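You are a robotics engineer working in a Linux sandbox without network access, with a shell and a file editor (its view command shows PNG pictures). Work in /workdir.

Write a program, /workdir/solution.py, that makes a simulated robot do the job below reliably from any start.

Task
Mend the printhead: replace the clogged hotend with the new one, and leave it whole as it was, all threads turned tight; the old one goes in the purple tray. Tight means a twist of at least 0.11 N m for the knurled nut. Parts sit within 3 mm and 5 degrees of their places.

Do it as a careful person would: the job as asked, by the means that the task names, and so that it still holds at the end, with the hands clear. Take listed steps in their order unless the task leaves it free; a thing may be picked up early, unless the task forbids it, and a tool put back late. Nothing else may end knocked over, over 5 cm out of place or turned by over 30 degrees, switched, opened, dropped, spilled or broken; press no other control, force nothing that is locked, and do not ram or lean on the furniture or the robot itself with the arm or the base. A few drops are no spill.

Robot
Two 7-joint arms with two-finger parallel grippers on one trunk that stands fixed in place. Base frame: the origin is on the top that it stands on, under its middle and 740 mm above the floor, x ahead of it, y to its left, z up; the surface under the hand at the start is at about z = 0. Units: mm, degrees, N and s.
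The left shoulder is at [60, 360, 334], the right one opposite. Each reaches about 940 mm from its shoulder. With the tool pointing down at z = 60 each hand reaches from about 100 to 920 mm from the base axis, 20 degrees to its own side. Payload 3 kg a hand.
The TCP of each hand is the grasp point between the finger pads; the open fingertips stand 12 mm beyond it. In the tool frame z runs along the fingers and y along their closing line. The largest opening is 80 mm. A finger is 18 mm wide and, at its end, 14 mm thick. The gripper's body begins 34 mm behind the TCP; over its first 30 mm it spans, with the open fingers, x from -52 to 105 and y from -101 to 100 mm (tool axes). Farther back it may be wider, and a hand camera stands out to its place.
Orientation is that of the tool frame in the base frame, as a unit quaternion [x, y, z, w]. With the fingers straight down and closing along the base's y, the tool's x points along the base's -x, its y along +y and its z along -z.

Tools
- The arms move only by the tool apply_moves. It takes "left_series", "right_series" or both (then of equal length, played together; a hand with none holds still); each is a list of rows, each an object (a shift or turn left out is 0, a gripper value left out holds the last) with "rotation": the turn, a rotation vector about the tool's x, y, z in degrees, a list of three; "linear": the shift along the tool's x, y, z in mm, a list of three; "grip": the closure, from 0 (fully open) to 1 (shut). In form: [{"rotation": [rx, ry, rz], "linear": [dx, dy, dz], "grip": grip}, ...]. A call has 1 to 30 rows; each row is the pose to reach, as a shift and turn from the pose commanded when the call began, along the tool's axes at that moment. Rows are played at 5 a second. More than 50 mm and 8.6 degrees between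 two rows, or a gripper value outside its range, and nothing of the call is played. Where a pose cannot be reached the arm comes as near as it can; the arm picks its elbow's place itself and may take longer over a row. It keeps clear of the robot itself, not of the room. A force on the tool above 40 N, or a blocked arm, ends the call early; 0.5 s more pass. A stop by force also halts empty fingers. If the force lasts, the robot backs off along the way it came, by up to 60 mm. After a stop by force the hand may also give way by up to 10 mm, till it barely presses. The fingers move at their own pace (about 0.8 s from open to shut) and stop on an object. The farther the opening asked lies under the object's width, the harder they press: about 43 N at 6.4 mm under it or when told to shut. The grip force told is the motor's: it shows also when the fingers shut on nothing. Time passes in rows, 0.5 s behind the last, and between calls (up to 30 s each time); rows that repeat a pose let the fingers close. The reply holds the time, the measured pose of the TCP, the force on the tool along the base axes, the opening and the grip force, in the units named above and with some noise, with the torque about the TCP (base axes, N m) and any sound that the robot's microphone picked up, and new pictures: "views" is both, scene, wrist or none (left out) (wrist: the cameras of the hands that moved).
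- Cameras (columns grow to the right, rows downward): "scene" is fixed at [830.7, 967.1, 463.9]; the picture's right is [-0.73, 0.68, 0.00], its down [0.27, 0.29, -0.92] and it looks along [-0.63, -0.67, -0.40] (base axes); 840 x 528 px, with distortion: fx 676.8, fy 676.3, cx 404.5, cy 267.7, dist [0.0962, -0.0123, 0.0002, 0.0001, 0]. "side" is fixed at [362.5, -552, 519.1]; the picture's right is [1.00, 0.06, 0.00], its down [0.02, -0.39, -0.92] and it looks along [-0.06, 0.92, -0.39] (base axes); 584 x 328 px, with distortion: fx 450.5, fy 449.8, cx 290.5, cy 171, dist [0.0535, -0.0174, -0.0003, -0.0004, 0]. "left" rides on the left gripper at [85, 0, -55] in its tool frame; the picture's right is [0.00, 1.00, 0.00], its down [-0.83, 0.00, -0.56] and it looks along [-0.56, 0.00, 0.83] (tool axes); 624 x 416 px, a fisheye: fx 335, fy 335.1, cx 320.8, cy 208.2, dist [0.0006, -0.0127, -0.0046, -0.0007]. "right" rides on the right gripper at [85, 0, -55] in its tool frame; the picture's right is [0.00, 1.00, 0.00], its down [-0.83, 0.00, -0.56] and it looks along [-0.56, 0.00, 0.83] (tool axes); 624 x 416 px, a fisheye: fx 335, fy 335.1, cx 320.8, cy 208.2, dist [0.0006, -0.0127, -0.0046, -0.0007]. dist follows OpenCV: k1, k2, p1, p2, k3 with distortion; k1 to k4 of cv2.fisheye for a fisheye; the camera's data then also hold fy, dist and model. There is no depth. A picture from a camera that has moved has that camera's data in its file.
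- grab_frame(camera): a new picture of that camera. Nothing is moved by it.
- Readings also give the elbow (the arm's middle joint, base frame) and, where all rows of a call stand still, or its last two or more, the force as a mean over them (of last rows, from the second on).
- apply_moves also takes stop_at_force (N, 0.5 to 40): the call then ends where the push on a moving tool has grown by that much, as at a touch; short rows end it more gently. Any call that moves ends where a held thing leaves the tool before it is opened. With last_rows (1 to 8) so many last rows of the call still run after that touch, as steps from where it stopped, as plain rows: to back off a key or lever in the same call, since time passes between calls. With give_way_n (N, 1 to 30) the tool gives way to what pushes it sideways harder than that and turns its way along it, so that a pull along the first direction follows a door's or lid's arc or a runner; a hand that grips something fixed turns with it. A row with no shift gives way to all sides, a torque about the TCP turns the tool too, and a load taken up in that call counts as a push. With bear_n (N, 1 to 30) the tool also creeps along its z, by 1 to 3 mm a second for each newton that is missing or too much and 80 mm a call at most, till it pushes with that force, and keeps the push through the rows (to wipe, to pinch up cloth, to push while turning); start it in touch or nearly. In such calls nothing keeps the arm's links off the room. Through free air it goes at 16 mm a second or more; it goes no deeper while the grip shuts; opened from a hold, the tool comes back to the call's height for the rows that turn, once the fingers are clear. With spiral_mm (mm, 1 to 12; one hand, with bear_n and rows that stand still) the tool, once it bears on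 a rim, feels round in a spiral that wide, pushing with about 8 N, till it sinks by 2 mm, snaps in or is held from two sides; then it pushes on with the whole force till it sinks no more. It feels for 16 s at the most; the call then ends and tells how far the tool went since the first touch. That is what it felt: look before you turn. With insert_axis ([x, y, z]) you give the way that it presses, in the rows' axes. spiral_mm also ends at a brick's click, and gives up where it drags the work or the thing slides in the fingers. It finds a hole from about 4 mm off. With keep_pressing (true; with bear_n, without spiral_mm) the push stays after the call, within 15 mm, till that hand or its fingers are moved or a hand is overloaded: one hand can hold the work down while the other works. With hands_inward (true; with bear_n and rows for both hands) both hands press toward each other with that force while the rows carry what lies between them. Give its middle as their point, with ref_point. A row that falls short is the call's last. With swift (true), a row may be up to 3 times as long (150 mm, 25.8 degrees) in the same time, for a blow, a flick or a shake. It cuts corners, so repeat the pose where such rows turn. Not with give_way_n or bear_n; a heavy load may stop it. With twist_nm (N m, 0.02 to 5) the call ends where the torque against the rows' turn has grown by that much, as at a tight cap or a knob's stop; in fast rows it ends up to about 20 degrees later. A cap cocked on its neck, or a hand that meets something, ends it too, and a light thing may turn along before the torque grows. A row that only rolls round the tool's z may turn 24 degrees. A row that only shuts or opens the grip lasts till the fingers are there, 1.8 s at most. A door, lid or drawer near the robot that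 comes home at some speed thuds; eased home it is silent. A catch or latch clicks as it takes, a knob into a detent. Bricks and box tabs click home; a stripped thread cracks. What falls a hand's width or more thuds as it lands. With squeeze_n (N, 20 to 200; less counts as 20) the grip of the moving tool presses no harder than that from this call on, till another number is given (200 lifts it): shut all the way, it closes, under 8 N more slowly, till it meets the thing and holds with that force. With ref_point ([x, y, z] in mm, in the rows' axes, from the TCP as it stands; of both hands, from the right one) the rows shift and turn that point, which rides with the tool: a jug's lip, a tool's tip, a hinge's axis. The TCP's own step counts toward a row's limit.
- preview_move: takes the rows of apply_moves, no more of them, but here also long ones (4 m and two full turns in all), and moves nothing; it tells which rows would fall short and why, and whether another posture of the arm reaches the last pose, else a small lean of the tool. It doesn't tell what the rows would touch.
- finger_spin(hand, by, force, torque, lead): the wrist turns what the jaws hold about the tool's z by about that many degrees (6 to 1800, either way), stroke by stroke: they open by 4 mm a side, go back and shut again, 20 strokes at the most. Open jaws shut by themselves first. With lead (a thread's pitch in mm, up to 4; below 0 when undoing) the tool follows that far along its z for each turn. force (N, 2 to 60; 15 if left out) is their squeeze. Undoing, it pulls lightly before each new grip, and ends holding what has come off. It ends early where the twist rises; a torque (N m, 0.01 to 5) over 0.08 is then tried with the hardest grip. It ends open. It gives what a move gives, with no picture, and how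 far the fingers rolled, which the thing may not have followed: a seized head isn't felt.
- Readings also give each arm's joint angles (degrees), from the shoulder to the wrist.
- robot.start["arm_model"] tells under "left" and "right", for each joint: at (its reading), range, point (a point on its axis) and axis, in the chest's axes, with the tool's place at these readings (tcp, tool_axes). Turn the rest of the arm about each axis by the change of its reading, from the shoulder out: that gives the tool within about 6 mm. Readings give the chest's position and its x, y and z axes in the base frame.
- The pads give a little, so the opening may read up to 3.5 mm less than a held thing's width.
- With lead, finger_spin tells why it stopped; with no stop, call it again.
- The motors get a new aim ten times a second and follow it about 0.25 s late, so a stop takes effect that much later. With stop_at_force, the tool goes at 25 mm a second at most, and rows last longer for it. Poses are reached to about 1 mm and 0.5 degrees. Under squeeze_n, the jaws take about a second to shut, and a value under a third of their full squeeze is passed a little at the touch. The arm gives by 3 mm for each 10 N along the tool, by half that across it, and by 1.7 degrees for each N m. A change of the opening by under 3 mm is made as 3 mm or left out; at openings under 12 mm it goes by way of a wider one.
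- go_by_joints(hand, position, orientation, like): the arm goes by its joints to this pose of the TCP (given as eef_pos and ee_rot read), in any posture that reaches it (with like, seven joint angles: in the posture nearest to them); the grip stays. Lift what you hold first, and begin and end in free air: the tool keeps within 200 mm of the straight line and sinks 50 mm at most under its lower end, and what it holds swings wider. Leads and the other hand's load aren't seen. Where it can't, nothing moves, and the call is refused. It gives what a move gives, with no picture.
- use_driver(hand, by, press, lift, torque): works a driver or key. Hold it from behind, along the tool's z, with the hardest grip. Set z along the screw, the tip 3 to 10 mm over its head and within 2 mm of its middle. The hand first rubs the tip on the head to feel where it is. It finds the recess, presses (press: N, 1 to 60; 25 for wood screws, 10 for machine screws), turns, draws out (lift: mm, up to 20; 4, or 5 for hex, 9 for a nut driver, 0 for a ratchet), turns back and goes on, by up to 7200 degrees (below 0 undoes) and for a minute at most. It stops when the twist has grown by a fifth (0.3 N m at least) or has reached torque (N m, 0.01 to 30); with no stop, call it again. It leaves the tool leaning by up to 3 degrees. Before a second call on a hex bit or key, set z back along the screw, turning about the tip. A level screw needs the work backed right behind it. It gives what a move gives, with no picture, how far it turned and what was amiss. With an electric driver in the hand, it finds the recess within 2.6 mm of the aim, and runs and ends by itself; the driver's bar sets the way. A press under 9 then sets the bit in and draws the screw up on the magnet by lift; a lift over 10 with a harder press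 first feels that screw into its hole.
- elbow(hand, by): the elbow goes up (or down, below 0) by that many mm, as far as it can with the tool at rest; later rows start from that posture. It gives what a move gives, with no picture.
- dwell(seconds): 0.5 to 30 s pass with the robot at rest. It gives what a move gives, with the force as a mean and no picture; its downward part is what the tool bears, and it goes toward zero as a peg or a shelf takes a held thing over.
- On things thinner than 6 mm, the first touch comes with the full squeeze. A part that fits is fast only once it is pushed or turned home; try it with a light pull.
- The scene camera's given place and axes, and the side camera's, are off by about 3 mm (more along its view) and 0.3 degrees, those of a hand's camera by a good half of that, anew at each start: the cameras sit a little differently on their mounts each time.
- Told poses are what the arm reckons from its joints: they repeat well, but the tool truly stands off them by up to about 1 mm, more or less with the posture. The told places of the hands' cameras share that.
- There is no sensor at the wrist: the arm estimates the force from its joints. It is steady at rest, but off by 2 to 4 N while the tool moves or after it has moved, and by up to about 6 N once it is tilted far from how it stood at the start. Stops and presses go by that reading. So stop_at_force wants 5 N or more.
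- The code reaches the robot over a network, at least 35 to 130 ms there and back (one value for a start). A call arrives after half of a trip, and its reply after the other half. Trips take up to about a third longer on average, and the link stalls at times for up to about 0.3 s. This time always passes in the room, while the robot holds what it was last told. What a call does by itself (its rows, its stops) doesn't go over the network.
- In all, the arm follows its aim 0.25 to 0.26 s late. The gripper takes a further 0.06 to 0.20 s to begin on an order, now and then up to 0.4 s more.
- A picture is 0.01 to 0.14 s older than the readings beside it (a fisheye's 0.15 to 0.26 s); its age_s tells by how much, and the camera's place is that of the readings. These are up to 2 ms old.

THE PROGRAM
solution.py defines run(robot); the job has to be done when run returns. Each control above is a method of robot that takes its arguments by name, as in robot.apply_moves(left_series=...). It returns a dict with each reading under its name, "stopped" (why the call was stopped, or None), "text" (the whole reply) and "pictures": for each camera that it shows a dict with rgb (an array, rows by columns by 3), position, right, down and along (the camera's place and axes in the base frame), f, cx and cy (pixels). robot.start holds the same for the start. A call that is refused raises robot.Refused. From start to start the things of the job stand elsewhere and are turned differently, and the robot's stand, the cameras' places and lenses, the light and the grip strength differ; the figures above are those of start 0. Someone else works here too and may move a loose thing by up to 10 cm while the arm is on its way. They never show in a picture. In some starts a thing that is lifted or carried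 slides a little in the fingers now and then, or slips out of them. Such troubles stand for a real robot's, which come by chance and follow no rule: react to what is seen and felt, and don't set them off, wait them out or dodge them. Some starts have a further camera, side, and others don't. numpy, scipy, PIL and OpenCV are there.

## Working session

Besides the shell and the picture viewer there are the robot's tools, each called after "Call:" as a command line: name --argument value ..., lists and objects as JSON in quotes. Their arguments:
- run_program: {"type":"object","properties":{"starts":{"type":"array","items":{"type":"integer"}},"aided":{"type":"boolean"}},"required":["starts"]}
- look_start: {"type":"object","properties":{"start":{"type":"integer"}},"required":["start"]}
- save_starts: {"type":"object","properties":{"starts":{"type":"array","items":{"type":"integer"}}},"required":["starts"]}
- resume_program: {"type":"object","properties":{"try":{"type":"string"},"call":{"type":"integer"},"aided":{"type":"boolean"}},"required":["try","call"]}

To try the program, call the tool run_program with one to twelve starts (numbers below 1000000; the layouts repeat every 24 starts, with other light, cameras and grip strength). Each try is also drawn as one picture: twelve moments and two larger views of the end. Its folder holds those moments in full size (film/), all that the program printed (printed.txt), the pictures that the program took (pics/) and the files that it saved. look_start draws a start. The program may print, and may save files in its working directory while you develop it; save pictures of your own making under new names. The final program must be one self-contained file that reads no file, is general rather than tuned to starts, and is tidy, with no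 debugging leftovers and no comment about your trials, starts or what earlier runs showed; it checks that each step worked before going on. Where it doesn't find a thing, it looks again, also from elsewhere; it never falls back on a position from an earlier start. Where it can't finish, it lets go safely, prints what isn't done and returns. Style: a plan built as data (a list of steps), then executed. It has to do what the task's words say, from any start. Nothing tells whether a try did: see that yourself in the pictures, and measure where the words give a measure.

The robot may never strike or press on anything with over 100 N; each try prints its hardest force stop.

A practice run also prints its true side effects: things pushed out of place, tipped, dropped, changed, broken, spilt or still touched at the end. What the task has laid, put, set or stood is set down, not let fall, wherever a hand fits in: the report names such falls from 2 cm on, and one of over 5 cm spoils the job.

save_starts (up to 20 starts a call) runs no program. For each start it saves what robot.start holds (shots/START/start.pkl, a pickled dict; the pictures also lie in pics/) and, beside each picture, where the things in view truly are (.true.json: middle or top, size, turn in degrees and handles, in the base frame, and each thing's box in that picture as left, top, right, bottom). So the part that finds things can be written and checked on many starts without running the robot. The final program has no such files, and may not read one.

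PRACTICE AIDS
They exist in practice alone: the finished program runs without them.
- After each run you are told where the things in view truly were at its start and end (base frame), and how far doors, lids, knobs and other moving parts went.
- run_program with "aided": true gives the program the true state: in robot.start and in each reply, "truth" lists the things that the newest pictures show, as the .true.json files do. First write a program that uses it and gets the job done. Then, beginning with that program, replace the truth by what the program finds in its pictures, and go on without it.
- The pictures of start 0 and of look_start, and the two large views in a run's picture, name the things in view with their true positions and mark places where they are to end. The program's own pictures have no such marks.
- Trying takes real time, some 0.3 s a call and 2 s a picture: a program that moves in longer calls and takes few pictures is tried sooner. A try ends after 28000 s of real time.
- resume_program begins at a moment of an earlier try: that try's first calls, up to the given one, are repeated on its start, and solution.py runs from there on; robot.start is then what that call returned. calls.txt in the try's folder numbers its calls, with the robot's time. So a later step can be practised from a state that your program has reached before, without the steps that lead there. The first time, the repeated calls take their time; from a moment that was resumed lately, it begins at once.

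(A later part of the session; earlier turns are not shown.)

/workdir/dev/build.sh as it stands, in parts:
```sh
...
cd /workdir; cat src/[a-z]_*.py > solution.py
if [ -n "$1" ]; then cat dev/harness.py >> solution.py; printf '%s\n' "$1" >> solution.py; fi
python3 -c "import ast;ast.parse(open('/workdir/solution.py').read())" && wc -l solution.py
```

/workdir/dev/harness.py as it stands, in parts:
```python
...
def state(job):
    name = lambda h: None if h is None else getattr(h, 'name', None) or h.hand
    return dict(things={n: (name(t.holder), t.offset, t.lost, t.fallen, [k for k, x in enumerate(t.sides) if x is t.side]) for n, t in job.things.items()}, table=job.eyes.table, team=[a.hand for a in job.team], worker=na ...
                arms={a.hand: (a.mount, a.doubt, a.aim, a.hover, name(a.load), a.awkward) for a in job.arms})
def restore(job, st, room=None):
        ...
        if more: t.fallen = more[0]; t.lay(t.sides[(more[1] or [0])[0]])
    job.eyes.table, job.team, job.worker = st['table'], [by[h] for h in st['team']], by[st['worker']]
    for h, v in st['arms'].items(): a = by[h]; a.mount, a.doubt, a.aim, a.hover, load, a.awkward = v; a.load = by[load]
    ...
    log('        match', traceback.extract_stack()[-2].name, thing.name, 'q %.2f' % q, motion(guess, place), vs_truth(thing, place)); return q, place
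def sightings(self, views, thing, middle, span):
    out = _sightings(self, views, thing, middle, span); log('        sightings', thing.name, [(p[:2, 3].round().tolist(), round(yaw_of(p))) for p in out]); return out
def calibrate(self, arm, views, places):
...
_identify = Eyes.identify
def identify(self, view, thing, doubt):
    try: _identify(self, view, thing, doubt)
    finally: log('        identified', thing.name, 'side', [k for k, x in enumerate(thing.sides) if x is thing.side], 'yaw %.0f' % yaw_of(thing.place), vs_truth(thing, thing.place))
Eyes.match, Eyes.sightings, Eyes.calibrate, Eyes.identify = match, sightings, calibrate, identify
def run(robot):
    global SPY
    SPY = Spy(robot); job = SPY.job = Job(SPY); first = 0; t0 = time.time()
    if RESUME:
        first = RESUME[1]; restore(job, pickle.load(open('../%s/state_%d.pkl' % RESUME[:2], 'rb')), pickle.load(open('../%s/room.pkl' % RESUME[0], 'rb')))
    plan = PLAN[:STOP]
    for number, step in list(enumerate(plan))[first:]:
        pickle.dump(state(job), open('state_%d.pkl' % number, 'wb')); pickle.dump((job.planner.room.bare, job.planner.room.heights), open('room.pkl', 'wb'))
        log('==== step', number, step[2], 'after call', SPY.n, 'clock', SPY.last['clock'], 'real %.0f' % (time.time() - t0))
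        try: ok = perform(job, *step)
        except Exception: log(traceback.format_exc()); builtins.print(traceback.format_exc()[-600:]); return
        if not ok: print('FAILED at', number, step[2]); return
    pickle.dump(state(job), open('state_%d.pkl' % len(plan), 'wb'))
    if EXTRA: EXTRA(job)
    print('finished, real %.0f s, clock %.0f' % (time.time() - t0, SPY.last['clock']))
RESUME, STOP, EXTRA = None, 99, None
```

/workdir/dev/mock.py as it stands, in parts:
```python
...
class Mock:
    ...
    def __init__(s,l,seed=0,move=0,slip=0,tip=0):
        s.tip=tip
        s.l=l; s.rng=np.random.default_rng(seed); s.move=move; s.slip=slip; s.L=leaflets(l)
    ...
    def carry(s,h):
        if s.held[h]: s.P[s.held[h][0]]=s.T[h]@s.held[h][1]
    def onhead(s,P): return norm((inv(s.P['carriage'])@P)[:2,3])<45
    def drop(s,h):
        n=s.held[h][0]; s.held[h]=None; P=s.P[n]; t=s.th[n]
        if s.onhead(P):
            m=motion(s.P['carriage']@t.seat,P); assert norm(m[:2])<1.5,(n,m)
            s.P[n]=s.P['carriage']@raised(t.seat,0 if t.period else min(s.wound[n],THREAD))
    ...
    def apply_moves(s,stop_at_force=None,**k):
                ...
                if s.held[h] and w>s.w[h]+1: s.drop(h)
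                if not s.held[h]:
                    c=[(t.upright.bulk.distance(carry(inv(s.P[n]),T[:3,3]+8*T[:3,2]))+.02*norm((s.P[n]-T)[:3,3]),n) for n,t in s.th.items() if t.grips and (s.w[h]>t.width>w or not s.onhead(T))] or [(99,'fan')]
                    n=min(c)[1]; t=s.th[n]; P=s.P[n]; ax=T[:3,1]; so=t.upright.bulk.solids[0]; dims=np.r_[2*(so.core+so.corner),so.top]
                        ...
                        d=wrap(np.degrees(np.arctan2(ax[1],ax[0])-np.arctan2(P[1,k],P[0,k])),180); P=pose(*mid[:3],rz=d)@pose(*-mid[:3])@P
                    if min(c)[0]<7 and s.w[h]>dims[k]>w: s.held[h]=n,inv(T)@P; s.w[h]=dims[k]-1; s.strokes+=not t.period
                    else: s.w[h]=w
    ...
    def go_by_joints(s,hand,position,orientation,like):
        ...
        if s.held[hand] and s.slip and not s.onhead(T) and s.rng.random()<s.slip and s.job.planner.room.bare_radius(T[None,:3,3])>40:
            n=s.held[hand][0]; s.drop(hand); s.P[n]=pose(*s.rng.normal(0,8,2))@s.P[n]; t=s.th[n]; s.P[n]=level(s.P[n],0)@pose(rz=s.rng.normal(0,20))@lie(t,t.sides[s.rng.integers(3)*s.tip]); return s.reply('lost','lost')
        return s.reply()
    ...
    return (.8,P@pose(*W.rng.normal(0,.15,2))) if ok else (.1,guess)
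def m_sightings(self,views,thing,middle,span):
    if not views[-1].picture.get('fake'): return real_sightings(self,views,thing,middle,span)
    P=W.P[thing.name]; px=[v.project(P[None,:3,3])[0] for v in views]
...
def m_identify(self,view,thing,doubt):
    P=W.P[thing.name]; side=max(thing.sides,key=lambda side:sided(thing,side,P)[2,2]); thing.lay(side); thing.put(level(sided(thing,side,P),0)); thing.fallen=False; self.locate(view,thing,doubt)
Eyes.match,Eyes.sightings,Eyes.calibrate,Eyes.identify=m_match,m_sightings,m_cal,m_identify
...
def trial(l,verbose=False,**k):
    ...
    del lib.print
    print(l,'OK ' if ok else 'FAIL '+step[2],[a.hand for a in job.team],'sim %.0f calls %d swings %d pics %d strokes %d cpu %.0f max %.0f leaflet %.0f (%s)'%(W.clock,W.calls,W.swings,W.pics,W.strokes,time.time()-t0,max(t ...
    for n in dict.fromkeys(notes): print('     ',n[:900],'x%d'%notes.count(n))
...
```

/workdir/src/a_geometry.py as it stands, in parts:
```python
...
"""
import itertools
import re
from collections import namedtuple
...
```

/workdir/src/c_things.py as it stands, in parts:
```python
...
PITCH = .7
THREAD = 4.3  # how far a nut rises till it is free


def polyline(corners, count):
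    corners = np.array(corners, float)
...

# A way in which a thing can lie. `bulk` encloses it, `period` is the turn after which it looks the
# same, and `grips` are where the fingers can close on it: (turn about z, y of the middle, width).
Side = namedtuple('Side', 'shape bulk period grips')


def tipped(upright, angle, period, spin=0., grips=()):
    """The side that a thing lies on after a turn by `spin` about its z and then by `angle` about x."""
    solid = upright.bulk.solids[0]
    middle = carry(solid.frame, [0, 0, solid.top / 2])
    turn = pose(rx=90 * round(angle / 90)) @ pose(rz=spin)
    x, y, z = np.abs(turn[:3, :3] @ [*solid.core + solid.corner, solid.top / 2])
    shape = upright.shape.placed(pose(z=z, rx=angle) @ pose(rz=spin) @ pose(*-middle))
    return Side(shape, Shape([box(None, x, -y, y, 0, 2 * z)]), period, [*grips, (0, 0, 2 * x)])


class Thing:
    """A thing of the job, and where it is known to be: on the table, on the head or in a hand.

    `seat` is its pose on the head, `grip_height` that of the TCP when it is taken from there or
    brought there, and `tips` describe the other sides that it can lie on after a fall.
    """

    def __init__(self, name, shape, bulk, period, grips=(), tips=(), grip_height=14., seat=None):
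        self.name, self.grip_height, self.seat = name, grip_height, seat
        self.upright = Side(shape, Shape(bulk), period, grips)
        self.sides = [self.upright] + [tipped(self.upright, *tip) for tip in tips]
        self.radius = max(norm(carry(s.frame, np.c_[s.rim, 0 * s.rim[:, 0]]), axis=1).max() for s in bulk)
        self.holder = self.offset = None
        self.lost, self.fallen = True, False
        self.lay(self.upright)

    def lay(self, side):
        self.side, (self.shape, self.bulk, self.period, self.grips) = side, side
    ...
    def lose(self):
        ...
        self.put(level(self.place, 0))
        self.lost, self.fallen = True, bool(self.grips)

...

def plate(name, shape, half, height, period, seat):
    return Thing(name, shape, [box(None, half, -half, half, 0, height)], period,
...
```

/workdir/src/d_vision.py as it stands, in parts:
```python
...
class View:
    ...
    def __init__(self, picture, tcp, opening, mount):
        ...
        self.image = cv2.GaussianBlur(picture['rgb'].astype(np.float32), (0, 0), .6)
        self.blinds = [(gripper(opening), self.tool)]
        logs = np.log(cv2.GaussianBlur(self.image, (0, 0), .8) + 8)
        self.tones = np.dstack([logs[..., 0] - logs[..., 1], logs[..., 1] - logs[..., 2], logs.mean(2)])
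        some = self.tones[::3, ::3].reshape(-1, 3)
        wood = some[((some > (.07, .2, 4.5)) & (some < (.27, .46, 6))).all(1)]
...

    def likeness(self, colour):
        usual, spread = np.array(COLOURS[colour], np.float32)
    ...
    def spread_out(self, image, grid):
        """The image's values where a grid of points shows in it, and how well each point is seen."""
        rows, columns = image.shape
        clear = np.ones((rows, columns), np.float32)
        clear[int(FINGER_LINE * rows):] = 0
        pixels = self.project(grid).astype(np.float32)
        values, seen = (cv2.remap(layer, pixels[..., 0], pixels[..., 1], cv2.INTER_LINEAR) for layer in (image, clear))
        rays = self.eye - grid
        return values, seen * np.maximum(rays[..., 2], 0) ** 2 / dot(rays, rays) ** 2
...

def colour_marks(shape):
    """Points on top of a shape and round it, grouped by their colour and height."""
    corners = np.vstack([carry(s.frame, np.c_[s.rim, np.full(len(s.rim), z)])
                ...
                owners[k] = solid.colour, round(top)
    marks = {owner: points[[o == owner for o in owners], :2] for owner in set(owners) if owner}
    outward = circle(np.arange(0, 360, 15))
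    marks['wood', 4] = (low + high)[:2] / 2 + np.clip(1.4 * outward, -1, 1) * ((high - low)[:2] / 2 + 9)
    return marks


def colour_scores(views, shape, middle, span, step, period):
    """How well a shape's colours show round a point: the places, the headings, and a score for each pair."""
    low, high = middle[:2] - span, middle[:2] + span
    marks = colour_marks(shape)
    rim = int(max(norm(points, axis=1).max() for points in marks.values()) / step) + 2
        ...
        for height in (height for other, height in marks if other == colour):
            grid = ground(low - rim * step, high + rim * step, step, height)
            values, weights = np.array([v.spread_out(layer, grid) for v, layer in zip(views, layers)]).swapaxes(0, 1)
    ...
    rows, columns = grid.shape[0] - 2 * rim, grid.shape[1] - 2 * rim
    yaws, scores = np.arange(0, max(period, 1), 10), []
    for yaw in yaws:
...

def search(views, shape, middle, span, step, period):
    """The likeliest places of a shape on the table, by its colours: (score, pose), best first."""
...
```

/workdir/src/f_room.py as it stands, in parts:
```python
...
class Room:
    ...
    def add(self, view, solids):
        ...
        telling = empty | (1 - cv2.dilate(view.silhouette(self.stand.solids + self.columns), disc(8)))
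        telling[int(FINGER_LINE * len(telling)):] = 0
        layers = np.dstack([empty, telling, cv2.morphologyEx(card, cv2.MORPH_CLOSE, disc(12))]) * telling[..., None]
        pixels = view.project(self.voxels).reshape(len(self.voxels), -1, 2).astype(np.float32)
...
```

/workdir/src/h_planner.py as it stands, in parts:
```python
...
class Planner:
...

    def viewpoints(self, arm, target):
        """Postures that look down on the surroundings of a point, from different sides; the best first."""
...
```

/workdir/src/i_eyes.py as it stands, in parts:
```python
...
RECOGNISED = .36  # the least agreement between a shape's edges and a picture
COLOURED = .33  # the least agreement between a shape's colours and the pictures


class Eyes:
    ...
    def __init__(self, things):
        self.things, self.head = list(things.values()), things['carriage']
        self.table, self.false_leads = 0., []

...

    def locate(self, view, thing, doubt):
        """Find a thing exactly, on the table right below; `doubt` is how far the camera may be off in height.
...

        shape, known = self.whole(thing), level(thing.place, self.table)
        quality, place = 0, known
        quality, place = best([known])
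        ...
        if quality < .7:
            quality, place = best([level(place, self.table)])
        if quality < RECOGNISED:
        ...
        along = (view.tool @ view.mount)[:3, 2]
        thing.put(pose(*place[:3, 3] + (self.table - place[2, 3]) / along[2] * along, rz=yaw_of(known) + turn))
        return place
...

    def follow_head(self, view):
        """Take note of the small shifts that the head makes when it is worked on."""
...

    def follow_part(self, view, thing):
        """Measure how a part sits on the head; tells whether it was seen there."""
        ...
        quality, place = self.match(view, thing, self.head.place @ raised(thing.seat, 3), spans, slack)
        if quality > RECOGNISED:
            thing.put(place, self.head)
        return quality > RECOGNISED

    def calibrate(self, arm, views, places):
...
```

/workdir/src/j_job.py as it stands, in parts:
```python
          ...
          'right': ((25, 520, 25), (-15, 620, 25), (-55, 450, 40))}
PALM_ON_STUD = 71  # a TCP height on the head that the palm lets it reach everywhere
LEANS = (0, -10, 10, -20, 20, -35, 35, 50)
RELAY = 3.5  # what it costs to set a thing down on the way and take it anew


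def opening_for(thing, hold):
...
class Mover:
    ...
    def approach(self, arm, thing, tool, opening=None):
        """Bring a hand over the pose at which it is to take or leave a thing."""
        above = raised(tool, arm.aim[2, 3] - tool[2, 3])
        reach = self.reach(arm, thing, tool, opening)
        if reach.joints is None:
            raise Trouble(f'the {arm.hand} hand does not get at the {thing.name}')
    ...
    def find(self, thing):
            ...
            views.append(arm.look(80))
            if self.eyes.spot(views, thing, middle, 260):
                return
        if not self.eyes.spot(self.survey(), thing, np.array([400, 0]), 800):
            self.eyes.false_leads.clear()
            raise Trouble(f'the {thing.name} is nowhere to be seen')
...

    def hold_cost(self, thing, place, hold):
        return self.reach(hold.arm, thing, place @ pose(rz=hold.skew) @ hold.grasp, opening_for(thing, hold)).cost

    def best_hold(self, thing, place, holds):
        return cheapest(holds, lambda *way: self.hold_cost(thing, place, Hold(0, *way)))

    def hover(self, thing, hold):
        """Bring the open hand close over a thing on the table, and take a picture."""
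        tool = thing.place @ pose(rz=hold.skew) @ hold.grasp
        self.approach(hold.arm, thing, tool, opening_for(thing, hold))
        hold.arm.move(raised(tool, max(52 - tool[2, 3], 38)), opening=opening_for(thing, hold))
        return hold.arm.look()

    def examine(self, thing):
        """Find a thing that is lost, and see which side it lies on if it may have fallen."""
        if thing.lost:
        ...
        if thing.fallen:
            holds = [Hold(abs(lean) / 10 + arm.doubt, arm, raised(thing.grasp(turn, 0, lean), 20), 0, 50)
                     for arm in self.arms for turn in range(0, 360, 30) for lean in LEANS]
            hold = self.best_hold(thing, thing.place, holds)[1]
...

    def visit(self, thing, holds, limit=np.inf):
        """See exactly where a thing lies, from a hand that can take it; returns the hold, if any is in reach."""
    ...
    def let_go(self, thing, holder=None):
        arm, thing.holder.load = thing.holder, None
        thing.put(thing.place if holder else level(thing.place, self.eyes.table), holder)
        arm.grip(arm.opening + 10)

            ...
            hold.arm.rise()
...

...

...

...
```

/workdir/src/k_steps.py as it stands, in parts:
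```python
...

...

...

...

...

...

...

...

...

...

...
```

View /tmp/m.png

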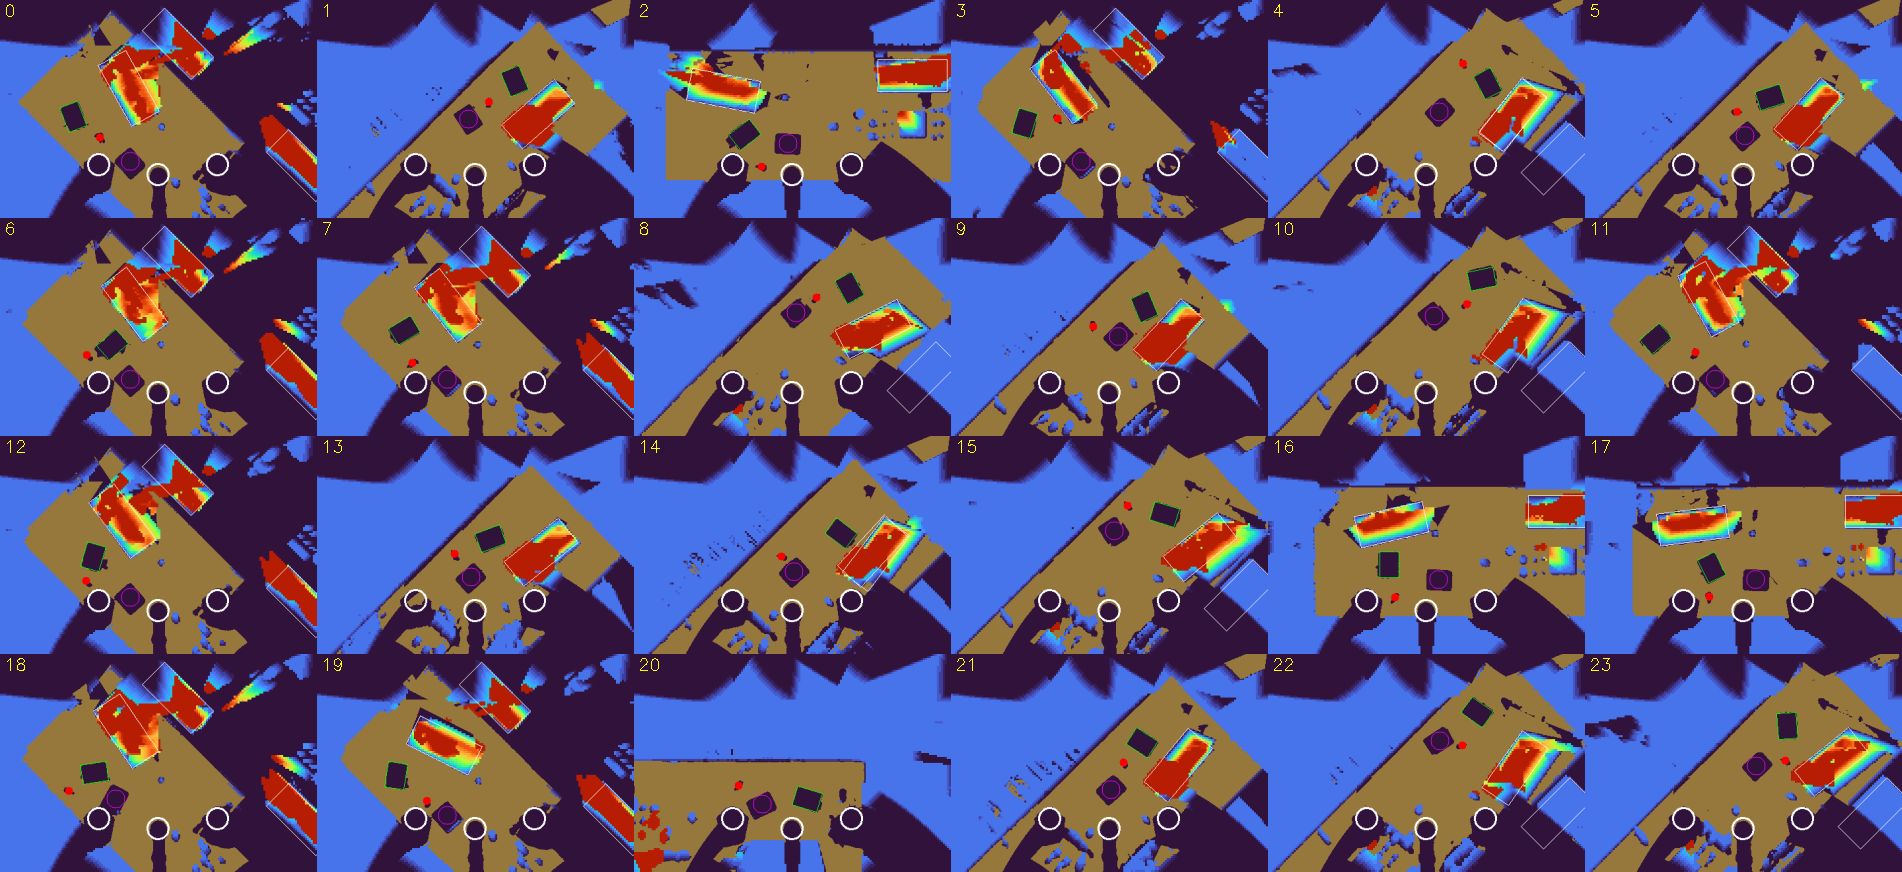

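```bash
cd /workdir/dev; cp -r ../src /tmp/src_v4; python3 - <<'EOF'
from ed import *
sub('a_geometry.py','import itertools\n','import copy\nimport itertools\n')
# ---- things
cut('c_things.py','# A way in which a thing can lie.','    def lay(self, side):','''# A way in which a thing can lie. `bulk` encloses it, `period` is the turn after which it looks the
# same, and `grips` are where the fingers can close on it: (turn about z, y of the middle, width).
Side = namedtuple('Side', 'shape bulk period grips', defaults=((),))


def tumbling(upright, spin=0.):
    """The sides that a thing lies on as it is tipped over its x axis: upright, on edge and upside down."""
    solid, sides = upright.bulk.solids[0], [upright]
    middle = carry(solid.frame, [0, 0, solid.top / 2])
    for angle, period in ((90, 360), (180, upright.period)):
        turn = pose(rx=angle) @ pose(rz=spin)
        x, y, z = np.abs(turn[:3, :3] @ [*solid.core + solid.corner, solid.top / 2])
        sides.append(Side(upright.shape.placed(raised(turn @ pose(*-middle), z)),
                          Shape([box(None, x, -y, y, 0, 2 * z)]), period, [(0, 0, 2 * x)]))
    return sides


class Thing:
    """A thing of the job, and where it is known to be: on the table, on the head or in a hand.

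    The first of its `sides` is the upright one; a quarter turn in a side's last grip leads to the one before.
    `seat` is its pose on the head, and `grip_height` that of the TCP when it is held for the work there.
    """

    def __init__(self, name, sides, seat=None, grip_height=14.):
        self.name, self.sides, self.upright, self.seat, self.grip_height = name, sides, sides[0], seat, grip_height
        self.holder = self.offset = None
        self.lost, self.fallen = True, False
        self.lay(self.upright)
        self.radius = max(norm(carry(s.frame, np.c_[s.rim, 0 * s.rim[:, 0]]), axis=1).max() for s in self.bulk.solids)

''')
sub('c_things.py','True, bool(self.grips)','True, len(self.sides) > 1')
cut('c_things.py','def plate(name,',None,'''def carriage():
    bulk = [box(None, 58, -54, 102, 0, 13), box(None, 31, -45, 92, 0, 67), box(None, 29, -29, 29, 0, 104)]
    return Thing('carriage', [Side(carriage_shape(), Shape(bulk), 360, [(0, 68, 42)])], grip_height=62)


def tray():
    solids = [box('purple', 70, -55, 55, 26.59, 27, corner=12, edges='t')]
    for side in (-1, 1):
        solids += [box(None, 2, -47, 47, 0, 27, x=68 * side, edges=''),
                   box(None, 62, 53 * side - 2, 53 * side + 2, 0, 27, edges='')]
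    return Thing('tray', [Side(Shape(solids), Shape([box(None, 70, -55, 55, 0, 28, corner=12)]), 180)])


def hotend(name, colour):
    grips = [(0, 0, 22), (0, 8, 22), BLOCK_GRIP, (90, -3.5, 63)]
    upright = Side(hotend_shape(colour), Shape([box(None, 11, -35, 28, 0, 22)]), 360, grips)
    rolled = upright._replace(shape=upright.shape.placed(pose(z=11, ry=90) @ pose(z=-11)))
    return Thing(name, [upright, rolled], pose(0, .4, 34), 21.5)


def clamp():
    upright = Side(bridge_shape('blue', -6, 9, 8.25), Shape([box(None, 26, -6, 6, 0, 14)]), 180,
                   [(0, 0, 52), (90, 0, 12)])
    return Thing('clamp', tumbling(upright), pose(0, 20, 45), 17.5)


def duct():
    shape = bridge_shape('orange', -16, 11.7, 11.6, ((25.5, -16), (15.7, -23.8), (7.3, -23.8), (11.7, -16)))
    upright = Side(shape, Shape([box(None, 26, -24, 6, 0, 14)]), 360, [(0, -3, 52)])
    return Thing('duct', tumbling(upright, 180), pose(0, -20, 45), 17.5)


def plate(name, shape, half, height, period, seat):
    grips = [(turn, 0, 2 * half) for turn in (0, 90)]
    upright = Side(shape, Shape([box(None, half, -half, half, 0, height)]), period, grips)
    return Thing(name, tumbling(upright), pose(z=seat))


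def knurled_nut(name, stud):
    shape = Shape([post('brass', 8.65, 3, 11.85), post('brass', 5, 0, 3, edges='b'), ring(2.15, 11.85), ring(2.15, 0)])
    return Thing(name, tumbling(Side(shape, Shape([post(None, 9, 0, 12)]), 0, [(0, 0, 18)])), pose(*stud, 92))


def make_things():
    shroud = plate_shape('green', 26.45, 9.5, [ring(19, 9.5, colour='wood')])
    fan = plate_shape('black', 24.85, 14.65, [ring(23.5, 14.65), ring(9.1, 14.6, colour='brass')])
    grille = plate_shape('pale', 25, 7.9, lines=honeycomb())
    things = [carriage(), tray(), hotend('new hotend', 'red'), hotend('old hotend', 'black'), clamp(), duct(),
              plate('shroud', shroud, 26.5, 10, 90, 59), plate('fan', fan, 25, 15, 90, 69),
              plate('grille', grille, 25, 8, 180, 84),
              knurled_nut('rear nut', STUDS[0]), knurled_nut('front nut', STUDS[1])]
    return {thing.name: thing for thing in things}


''')
sub('c_things.py','THREAD = 4.3  # how far a nut rises till it is free\n','''THREAD = 4.3  # how far a nut rises till it is free
BLOCK_GRIP = 0, -23, 19  # on a hotend's heater block, which is 2 mm higher than wide
TRAY_FLOOR = 4
''')
# ---- vision
sub('d_vision.py','''        self.blinds = [(gripper(opening), self.tool)]
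''','''        self.blinds = [(gripper(opening), self.tool)]
        self.clear = np.ones(self.image.shape[:2], np.float32)
        self.clear[int(FINGER_LINE * len(self.clear)):] = 0
''')
sub('d_vision.py','''        rows, columns = image.shape
        clear = np.ones((rows, columns), np.float32)
        clear[int(FINGER_LINE * rows):] = 0
        pixels = self.project(grid).astype(np.float32)
        values, seen = (cv2.remap(layer, pixels[..., 0], pixels[..., 1], cv2.INTER_LINEAR) for layer in (image, clear))
''','''        columns, rows = np.moveaxis(self.project(grid).astype(np.float32), -1, 0)
        values, seen = (cv2.remap(layer, columns, rows, cv2.INTER_LINEAR) for layer in (image, self.clear))
''')
sub('d_vision.py','''    def likeness(self, colour):''','''    def without(self, solids):
        """The same view, with no colours where these solids show."""
        view = copy.copy(self)
        view.clear = self.clear * (1 - self.silhouette(solids))
        return view

    def likeness(self, colour):''')
sub('d_vision.py','''def colour_marks(shape):
    """Points on top of a shape and round it, grouped by their colour and height."""''','''def colour_marks(shape, on_table):
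    """Points on top of a shape, and on the table round it, grouped by their colour and height."""''')
sub('d_vision.py','''    marks = {owner: points[[o == owner for o in owners], :2] for owner in set(owners) if owner}
    outward = circle(np.arange(0, 360, 15))
    marks['wood', 4] = (low + high)[:2] / 2 + np.clip(1.4 * outward, -1, 1) * ((high - low)[:2] / 2 + 9)
''','''    marks = {owner: points[[o == owner for o in owners], :2] for owner in set(owners) if owner}
    if on_table:
        outward = np.clip(1.4 * circle(np.arange(0, 360, 15)), -1, 1)
        marks['wood', 4] = (low + high)[:2] / 2 + outward * ((high - low)[:2] / 2 + 9)
''')
sub('d_vision.py','''def colour_scores(views, shape, middle, span, step, period):''','''def colour_scores(views, side, middle, span, step, floor=0.):''')
sub('d_vision.py','''    """How well a shape's colours show round a point:''','''    """How well a thing's colours show round a point:''')
sub('d_vision.py','marks = colour_marks(shape)','marks = colour_marks(side.shape, floor == 0)')
sub('d_vision.py','high + rim * step, step, height)','high + rim * step, step, floor + height)')
sub('d_vision.py','np.arange(0, max(period, 1), 10)','np.arange(0, max(side.period, 1), 10)')
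cut('d_vision.py','def search(',None,'''def search(views, side, middle, span, step, floor=0.):
    """The likeliest places of a thing at the height `floor`, by its colours: (score, pose), best first."""
    places, yaws, scores = colour_scores(views, side, middle, span, step, floor)
    scores, turns, found = scores.max(0), scores.argmax(0), []
    for _ in range(3):
        best = np.unravel_index(scores.argmax(), scores.shape)
        found.append((scores[best], pose(*places[best][:2], floor, rz=yaws[turns[best]])))
        scores[norm(places - places[best], axis=2) < 40] = 0
    return found


''')
sub('f_room.py','''        telling[int(FINGER_LINE * len(telling)):] = 0
''','''        telling[view.clear == 0] = 0
''')
# ---- planner
sub('h_planner.py','''    def viewpoints(self, arm, target):''','''    def can_slide(self, thing, goal):
        """Whether there is bare table all along a thing's straight way to a pose."""
        solid = thing.bulk.solids[0]
        sole = carry(solid.frame, ground(-solid.core - 15, solid.core + 20, 10, 5))
        points = np.array([carry(place, sole) for place in line(thing.place, goal, 20)])
        points = points[thing.distance(points) > 25]
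        others = [other for other in self.things if other is not thing and not (other.holder or other.lost)]
        return np.min([self.room.bare_radius(points)] + [other.distance(points) for other in others], initial=1) > 0

    def viewpoints(self, arm, target):''')
# ---- eyes
sub('i_eyes.py','''COLOURED = .33  # the least agreement between a shape's colours and the pictures
''','''COLOURED, PLAIN = .33, .45  # the least agreement with a thing's colours, and one that leaves little doubt
''')
sub('i_eyes.py','''        self.things, self.head = list(things.values()), things['carriage']
''','''        self.things, self.head, self.tray = list(things.values()), things['carriage'], things['tray']
''')
cut('i_eyes.py','    def sightings(self','    def locate(self','''    def floor(self, thing):
        """The height at which a thing lies flat where it is."""
        in_tray = thing.seat is not None and self.tray.distance(thing.place[:3, 3] * [1, 1, 0] + 14 * UP) < -7
        return self.table + TRAY_FLOOR * in_tray

    def landings(self, views, thing, middle, span, step):
        """Where a fallen thing may lie, as (score, pose): between the other things, in the tray or on the head."""
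        others = [other for other in self.things if other is not thing and not other.lost]
        between = [view.without([solid.placed(other.place) for other in others for solid in other.shape.solids]
                                + stand().solids) for view in views]
        found = [lead for side in thing.sides for lead in search(between, side, middle, span, step)]
        for bed, floors in ((self.tray, [TRAY_FLOOR]), (self.head, range(13, int(thing.seat[2, 3]) + 35, 11))):
            found += [(score, place) for side in thing.sides for floor in floors
                      for score, place in search(views, side, bed.place[:3, 3], 105, step, floor)
                      if bed.distance(place[:3, 3] * [1, 1, 0] + 6 * UP) < 0]
        if self.head.distance(middle * [1, 1, 0] + 6 * UP) < 0:
            found.append((PLAIN, self.head.place @ thing.seat))
        return found

    def sightings(self, views, thing, middle, span, least=COLOURED):
        """Places within `span` of a point where a thing's colours show, the likeliest first."""
        step = np.clip(max(thing.radius / 12, span / 200), 2, 6)
        if thing.lost and thing.fallen:
            found = self.landings(views, thing, middle, span, step)
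        else:
            taken = [other for other in self.things if other is not thing and not (other.holder or other.lost)]
            found = [(score, place) for score, place
                     in search(views, thing.side._replace(shape=self.whole(thing)), middle, span, step)
                     if all(other.distance(place[:3, 3] + 5 * UP) > 3 for other in taken)]
        return [raised(place, self.table) for score, place in sorted(found, key=lambda lead: -lead[0]) if score >= least
                and sum(lead is thing and norm((there - place)[:2, 3]) < 15 for lead, there in self.false_leads) < 2]

    def spot(self, views, thing, middle, span, least=COLOURED):
        """Find a thing roughly, from afar; tells whether it was seen."""
        places = self.sightings(views, thing, middle, span, least)
        if places:
            thing.put(places[0])
        return bool(places)

    def miss(self, thing, words):
        """Give up the place where a thing was thought to be; returns the trouble to raise."""
        self.false_leads.append((thing, thing.place))
        thing.lose()
        return Trouble(words)

''')
sub('i_eyes.py','''        shape, known = self.whole(thing), level(thing.place, self.table)
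''','''        shape, floor = self.whole(thing), self.floor(thing)
        known = level(thing.place, floor)
''')
sub('i_eyes.py','best([level(place, self.table)])','best([level(place, floor)])')
sub('i_eyes.py','''            thing.lose()
            self.false_leads.append((thing, known))
            raise Trouble(f'the {thing.name} is not where it was')
''','''            raise self.miss(thing, f'the {thing.name} is not where it was')
''')
sub('i_eyes.py','(self.table - place[2, 3]) / along[2]','(floor - place[2, 3]) / along[2]')
cut('i_eyes.py','    def identify(self','    def follow_head(self','''    def identify(self, view, thing, doubt):
        """See on which side a fallen thing lies; tells whether it lies flat, or else in its seat on the head."""
        middle, floor, trials = thing.place[:3, 3], self.floor(thing), []
        if norm((self.head.place @ thing.seat)[:2, 3] - middle[:2]) < 40:
            thing.lay(thing.upright)
            if self.follow_part(view, thing, 1.3 * RECOGNISED):
                return True
        for side in thing.sides:
            thing.lay(side)
            places, yaws, scores = colour_scores([view], side, middle, 36, 2, floor - self.table)
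            for yaw, layer in zip(yaws, scores):
                guess = pose(*places.reshape(-1, 3)[layer.argmax(), :2], floor, rz=yaw)
                trials.append((*self.match(view, thing, guess, (6, 6, 0, 0, 0, 6), (2, 2, doubt, 0, 0, 2)), side))
        quality, place, side = max(trials, key=lambda trial: trial[0])
        thing.lay(side)
        if quality > 1.2 * RECOGNISED:
            thing.put(level(place, floor))
        return quality > 1.2 * RECOGNISED

    def estimate(self, views, thing):
        """Find a fallen thing that is propped up on something, by its colours as seen from several sides."""
        trials = [(*search(views, side, thing.place[:3, 3], 36, 2, floor)[0], side)
                  for side in thing.sides for floor in range(1, int(thing.seat[2, 3]) + 40, 4)]
        score, place, side = max(trials, key=lambda trial: trial[0])
        if score < PLAIN:
            raise self.miss(thing, f'the {thing.name} is not where it seemed to be')
        thing.lay(side)
        thing.put(raised(place, self.table))

''')
sub('i_eyes.py','def follow_part(self, view, thing):','def follow_part(self, view, thing, least=RECOGNISED):')
sub('i_eyes.py','''        if quality > RECOGNISED:
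            thing.put(place, self.head)
        return quality > RECOGNISED
''','''        if quality > least:
            thing.put(place, self.head)
        return quality > least
''')
# ---- mover
sub('j_job.py','''        """Bring a hand over the pose at which it is to take or leave a thing."""
''','''        """Bring a hand over the pose at which it is to take or leave a thing."""
        if arm.load:
            arm.rise()
''')
sub('j_job.py','''            if self.eyes.spot(views, thing, middle, 260):
                return
        if not self.eyes.spot(self.survey(), thing, np.array([400, 0]), 800):
''','''        if views and self.eyes.spot(views, thing, middle, 260, PLAIN):
            return
        if not self.eyes.spot(views + self.survey(), thing, AHEAD, 800):
''')
sub('j_job.py','PALM_ON_STUD = 71','AHEAD = np.array([400., 0., 0.])  # the middle of what the hands can reach\nPALM_ON_STUD = 71')
sub('k_steps.py','np.array([400, 0])','AHEAD')
cut('j_job.py','    def hold_cost(self','    def best_hold(self','''    def hold_cost(self, thing, place, hold):
        tool, opening = place @ pose(rz=hold.skew) @ hold.grasp, opening_for(thing, hold)
        cost, hand = self.reach(hold.arm, thing, tool, opening).cost, hand_balls(opening)
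        for bed in self.touched(thing, tool)[1:]:
            if bed not in (thing, thing.holder):
                gaps = bed.shape.distance(carry(inv(bed.place) @ tool, hand[:, :3])) - hand[:, 3]
                cost += np.maximum(2 - gaps, 0).sum() / 3
        return cost

''')
cut('j_job.py','    def hover(self','    def visit(self','''    def hover(self, thing, hold):
        """Bring the open hand close over a thing, and take a picture."""
        tool = thing.place @ pose(rz=hold.skew) @ hold.grasp
        self.approach(hold.arm, thing, tool, opening_for(thing, hold))
        lowest = OVER_STUDS if self.head in self.touched(thing, tool) else 52
        hold.arm.move(raised(tool, max(lowest - tool[2, 3], 38)), opening=opening_for(thing, hold))
        return hold.arm.look()

''')
sub('j_job.py','''            self.close_on(hold.arm, thing, place, hold.width)
            hold.arm.rise()
''','''            self.close_on(hold.arm, thing, place, hold.width)
''')
cut('j_job.py','    def tip_back(self','    def bring(self','')
sub('j_job.py','''        self.approach(thing.holder, thing, option[1] @ inv(thing.offset))
        return option[1]
''','''        self.approach(thing.holder, thing, option[1] @ inv(thing.offset))
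        return option[1]

    # ---- things that have fallen

    def inspect(self, thing):
        """Look closely at a fallen thing, from up to three sides; tells whether it lies flat or in its seat."""
        views, turns = [], []
        for _ in range(3):
            holds = {Hold(abs(lean) / 10 + arm.doubt + sum(max(100 - abs(wrap(turn - other)), 0) / 10 for other in turns),
                          arm, raised(thing.grasp(0, 0, lean), 20), turn, 50)
                     for arm in self.arms for turn in range(0, 360, 30) for lean in LEANS}
            hold = cheapest(holds, lambda arm, grasp, turn, _: self.reach(
                arm, thing, thing.place @ pose(rz=turn) @ grasp, 80).cost)[1]
            if hold is None:
                raise self.eyes.miss(thing, f'no hand gets at the {thing.name}')
            views.append(self.hover(thing, hold))
            turns.append(hold.skew)
            if self.eyes.identify(views[-1], thing, hold.arm.doubt):
                return True
        self.eyes.estimate(views, thing)
        return False

    def rescue(self, thing):
        """Lift a thing off whatever it is propped up on."""
        hold = self.best_hold(thing, thing.place, [hold._replace(skew=0) for hold in self.holds(thing) if not hold.skew])[1]
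        if hold is None:
            raise self.eyes.miss(thing, f'no hand gets at the {thing.name}')
        arm, tool, opening = hold.arm, thing.place @ hold.grasp, min(hold.width + 20, 80)
        self.approach(arm, thing, tool, opening)
        arm.grip(opening)
        self.straddle(arm, thing, tool, tool[2, 3] + 14)
        self.close_on(arm, thing, thing.place, hold.width)
        if arm.feel(raised(arm.aim, 30), 16, 0):
            self.let_go(thing)
            raise self.eyes.miss(thing, f'the {thing.name} is caught')

    def feel_block(self, hotend):
        """Tell by the width of its heater block whether a hotend lies upright, which hardly shows in a picture."""
        arm = self.take(hotend, [hold for hold in self.holds(hotend) if hold.width == BLOCK_GRIP[2]]).arm
        hotend.lay(hotend.sides[arm.opening > BLOCK_GRIP[2] + .5])
        self.let_go(hotend)

    def examine(self, thing):
        """Find a thing that is lost; if it may have fallen, get it to lie flat, and see on which side."""
        for _ in range(4):
            if thing.lost:
                self.find(thing)
            if thing.holder is self.head or not thing.fallen:
                return
            if thing.holder:
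                self.set_down(thing)
            if not self.inspect(thing):
                self.rescue(thing)
            elif not thing.holder:
                if thing.name == 'new hotend':
                    self.feel_block(thing)
                thing.fallen = False
        raise Trouble(f'the {thing.name} does not lie flat')

    def tip_back(self, thing):
        """Give a thing a quarter turn: take it with the hand leaning one way, and leave it leaning the other."""
        def grasps():
            more = 10 * (thing.height > 40)
            return [[thing.grasp(turn + about, y, lean) for lean in (55 + more, -25 - more)[::way]]
                    for about, way in ((0, 1), (180, -1))]

        turn, y, width = thing.grips[-1]
        hold = self.take(thing, [Hold(0, arm, grasp, skew, width) for grasp, _ in grasps()
                                 for arm in self.arms for skew in range(0, 360, thing.period or 30)])
        way = [np.allclose(grasp, hold.grasp) for grasp, _ in grasps()].index(True)
        thing.lay(thing.sides[thing.sides.index(thing.side) - 1])
        thing.offset, thing.fallen = inv(grasps()[way][1]), True
        self.set_down(thing)

    def stand_up(self, thing):
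        """See to it that a thing is in a hand or on the table, the right way up."""
        for _ in range(4):
            self.examine(thing)
            if thing.holder is self.head:
                raise Trouble(f'the {thing.name} has fallen onto the head')
            if thing.side is thing.upright:
                return
            self.tip_back(thing)
        raise Trouble(f'the {thing.name} does not stand up')
''')
sub('j_job.py','holds = {Hold(abs(lean)','holds = [Hold(abs(lean)')
sub('j_job.py','for lean in LEANS}','for lean in LEANS]')
sub('j_job.py','[hold._replace(skew=0) for hold in self.holds(thing) if not hold.skew]','[hold for hold in self.holds(thing) if not hold.skew]')
sub('j_job.py','''        arm, thing.holder.load = thing.holder, None
        thing.put(thing.place if holder else level(thing.place, self.eyes.table), holder)
''','''        arm, thing.holder.load = thing.holder, None
        thing.put(thing.place if holder else level(thing.place, self.eyes.floor(thing)), holder)
''')
# ---- steps
sub('k_steps.py','self.team, self.worker, self.attempt = [], None, 0','self.team, self.worker, self.home, self.attempt = [], None, None, 0')
cut('k_steps.py','    def measure_head(self','        team = min([0, 1]','''    def work_costs(self, arm):
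        """How awkward each part on the head is for an arm; a nut wants room for the hand all round."""
        parts = [part for part in self.things.values() if part.holder is self.head]
        costs = [[hold.cost + self.hold_cost(part, part.place, hold) for hold in self.square_holds(part, [arm])]
                 for part in parts]
        return [min(some) if part.period else (min(some) + np.minimum(some, 8).mean()) / 2
                for part, some in zip(parts, costs)]

    def sliding_holds(self, goal):
        """The holds on the head's motor, each with what it costs to get to a pose with it."""
        holds = [Hold(-lean / 10, arm, self.head.square_grasp(0) @ pose(ry=lean), 0, self.head.width)
                 for arm in self.arms for lean in (0, -15, -30)]
        return [hold._replace(cost=hold.cost + self.hold_cost(self.head, goal, hold)) for hold in holds]

    def slide_head(self, goal):
        """Take the head by its motor and slide it over the table."""
        head = self.head
        hold = self.visit(head, self.sliding_holds(goal))
        if hold is None:
            raise Trouble('no hand can slide the head')
        arm, place = hold.arm, head.place
        self.home = place if self.home is None else self.home
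        self.straddle(arm, head, place @ hold.grasp)
        self.close_on(arm, head, place, hold.width)
        try:
            way = line(arm.aim, level(goal, place[2, 3]) @ inv(place) @ arm.aim, 6)
            arm.play([(tool, None) for tool in way[:arm.reachable(way[:30])]])
        finally:
            if head.holder:
                self.let_go(head)
        arm.rise()
        self.eyes.locate(arm.look(), head, arm.doubt)
        if norm((head.place - goal)[:2, 3]) > 25:
            raise Trouble('the head has not slid far enough')

    def make_room(self, head):
        """Slide the head a little way, if the hands get at it much better there."""
        def price(goal):
            head.put(goal)
            cost = min(sum(self.work_costs(arm)) for arm in self.arms)
            head.put(start)
            return cost + (0 if goal is start else self.best_hold(head, start, self.sliding_holds(goal))[0] / 4)

        if head.lost:
            self.find(head)
        start = head.place
        goals = [(SLIDE + far / 40, pose(*far * way) @ start)
                 for far in (40, 80, 120) for way in circle(np.arange(0, 360, 30))]
        option = cheapest([(0, start)] + [goal for goal in goals if self.planner.can_slide(head, goal[1])], price)[1]
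        if option and option[1] is not start:
            self.slide_head(option[1])

    def put_back(self, head):
        if head.lost:
            self.find(head)
        if self.home is not None and norm((head.place - self.home)[:2, 3]) > 25:
            self.slide_head(self.home)

    def measure_head(self, head):
        """Choose the hands for the work on the head, and measure the head with their cameras."""
        if head.lost:
            self.find(head)
        costs = np.array([self.work_costs(arm) for arm in self.arms])
''')
sub('j_job.py',"RELAY = 3.5  # what it costs to set a thing down on the way and take it anew\n","RELAY = 3.5  # what it costs to set a thing down on the way and take it anew\nSLIDE = 8  # what it costs to slide the head there and back\n")
sub('k_steps.py','''    def undo(self, nut):
        if nut.holder is self.head:''','''    def undo(self, nut):
        self.examine(nut)
        if nut.holder is self.head:''')
cut('k_steps.py','''        self.put_aside(nut)
''','        if self.tray.lost:','''        if nut.holder:
            self.set_down(nut)

    def take_off(self, thing):
        self.unseat(thing)
        if thing.holder:
            self.set_down(thing)

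    def discard(self, thing):
        self.unseat(thing)
''')
sub('k_steps.py','''        self.examine(thing)
        place = self.bring(''','''        place = self.bring(''')
sub('k_steps.py','pose(z=4, rz=turn)','pose(z=TRAY_FLOOR, rz=turn)')
sub('k_steps.py','''        if thing.holder is self.head:
            self.pull_off(thing)
        self.thread_on(''','''        self.unseat(thing)
        self.thread_on(''')
sub('k_steps.py','''    def pull_off(self, thing):
        """Take a part straight up from the head."""
''','''    def unseat(self, thing):
        """Take a part straight up from the head, if it is there."""
        self.examine(thing)
        if thing.holder is not self.head:
            return
''')
sub('k_steps.py','''    def fasten(self, nut):
''','''    def fasten(self, nut):
        self.examine(nut)
''')
sub('k_steps.py',"""    (Job.measure_head, 'carriage',""","""    (Job.make_room, 'carriage', 'get the head into easy reach'),
    (Job.measure_head, 'carriage',""")
sub('k_steps.py',"""    (Job.withdraw, 'carriage', 'take the hands away'),
]""","""    (Job.put_back, 'carriage', 'leave the head where it stood'),
    (Job.withdraw, 'carriage', 'take the hands away'),
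]""")
s=open('mock.py').read()
s=s.replace("def m_sightings(self,views,thing,middle,span):\n    if not views[-1].picture.get('fake'): return real_sightings(self,views,thing,middle,span)","def m_sightings(self,views,thing,middle,span,least=.33):\n    if not any(v.picture.get('fake') for v in views): return real_sightings(self,views,thing,middle,span)")
s=s.replace("thing.fallen=False; self.locate(view,thing,doubt)","return True")
s=s.replace("        if s.held[h]: s.P[s.held[h][0]]=s.T[h]@s.held[h][1]\n","""        if s.held[h]:
            n=s.held[h][0]; P=s.T[h]@s.held[h][1]
            if n=='carriage': s.P.update({m:P@inv(s.P[n])@Q for m,Q in s.P.items() if m not in (n,'tray') and s.onhead(Q)})
            s.P[n]=P
""")
s=s.replace("        if s.onhead(P):\n","        if n=='carriage': return\n        if s.onhead(P):\n")
s=s.replace("                if not s.held[h]:\n","""                if not s.held[h] and w<42<s.w[h] and norm((s.P['carriage']@s.th['carriage'].square_grasp(0)-T)[:3,3])<5: s.held[h]='carriage',inv(T)@s.P['carriage']; s.w[h]=41; s.slid.append(T[:2,3])
                if not s.held[h]:
""").replace("if t.grips and (s.w","if t.seat is not None and (s.w").replace("        s.tip=tip","        s.tip=tip; s.slid=[]")
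s=s.replace("s.w[h]=dims[k]-1;","s.w[h]=dims[k]-1-2.4*('hot' in n and k==0 and carry(inv(P),T[:3,3])[1]<-15);")
s=s.replace("t.sides[s.rng.integers(3)*s.tip]","t.sides[s.rng.integers(len(t.sides))*s.tip]")
s=s.replace("W.gap,W.gapat))","W.gap,W.gapat),'slid',(W.slid[1]-W.slid[0]).round() if len(W.slid)>1 else '')")
open('mock.py','w').write(s)
s=open('harness.py').read()
s=s.replace("def sightings(self, views, thing, middle, span):\n    out = _sightings(self, views, thing, middle, span); log('        sightings', thing.name, [(p[:2, 3].round().tolist(), round(yaw_of(p))) for p in out])","def sightings(self, views, thing, *a):\n    out = _sightings(self, views, thing, *a); log('        sightings', thing.name, [(p[:3, 3].round().tolist(), round(yaw_of(p))) for p in out[:4]])")
s=s.replace("    try: _identify(self, view, thing, doubt)\n    finally: log('        identified', thing.name,","    try: ok = _identify(self, view, thing, doubt); return ok\n    finally: log('        identified', ok, thing.name,")
s=s.replace("table=job.eyes.table,","table=job.eyes.table, home=job.home,").replace("    job.eyes.table, job.team,","    job.home = st.get('home')\n    job.eyes.table, job.team,")
open('harness.py','w').write(s)
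EOF
timeout 580 ./all.sh "2 4 0" "3 19 7" 2>&1 | cut -c1-900
```

```text
2 OK  ['right'] sim 735 calls 412 swings 66 pics 59 strokes 58 cpu 83 max 19 leaflet 29 (take the hands away) slid [ 35. -75.]
4 OK  ['right'] sim 653 calls 351 swings 52 pics 53 strokes 42 cpu 53 max 12 leaflet 40 (take off the fan) slid 
0 OK  ['left'] sim 830 calls 443 swings 100 pics 61 strokes 42 cpu 117 max 40 leaflet 29 (find the things) slid [103. -64.]
3 OK  ['left'] sim 836 calls 463 swings 120 pics 61 strokes 42 cpu 184 max 39 leaflet 38 (put in the new hotend) slid [121.  -2.]
      Trying to take off the cooling duct: the left arm finds no way x1
      Trying to put on the shroud: the left arm finds no way x3
19 OK  ['left'] sim 789 calls 438 swings 93 pics 62 strokes 42 cpu 105 max 24 leaflet 51 (put on the cooling duct) slid [103.  54.]
7 OK  ['left'] sim 802 calls 433 swings 90 pics 61 strokes 42 cpu 111 max 35 leaflet 29 (put in the new hotend) slid [ 2. 79.]
      Trying to leave the head where it stood: the left hand does not get down to the carriage x1
```

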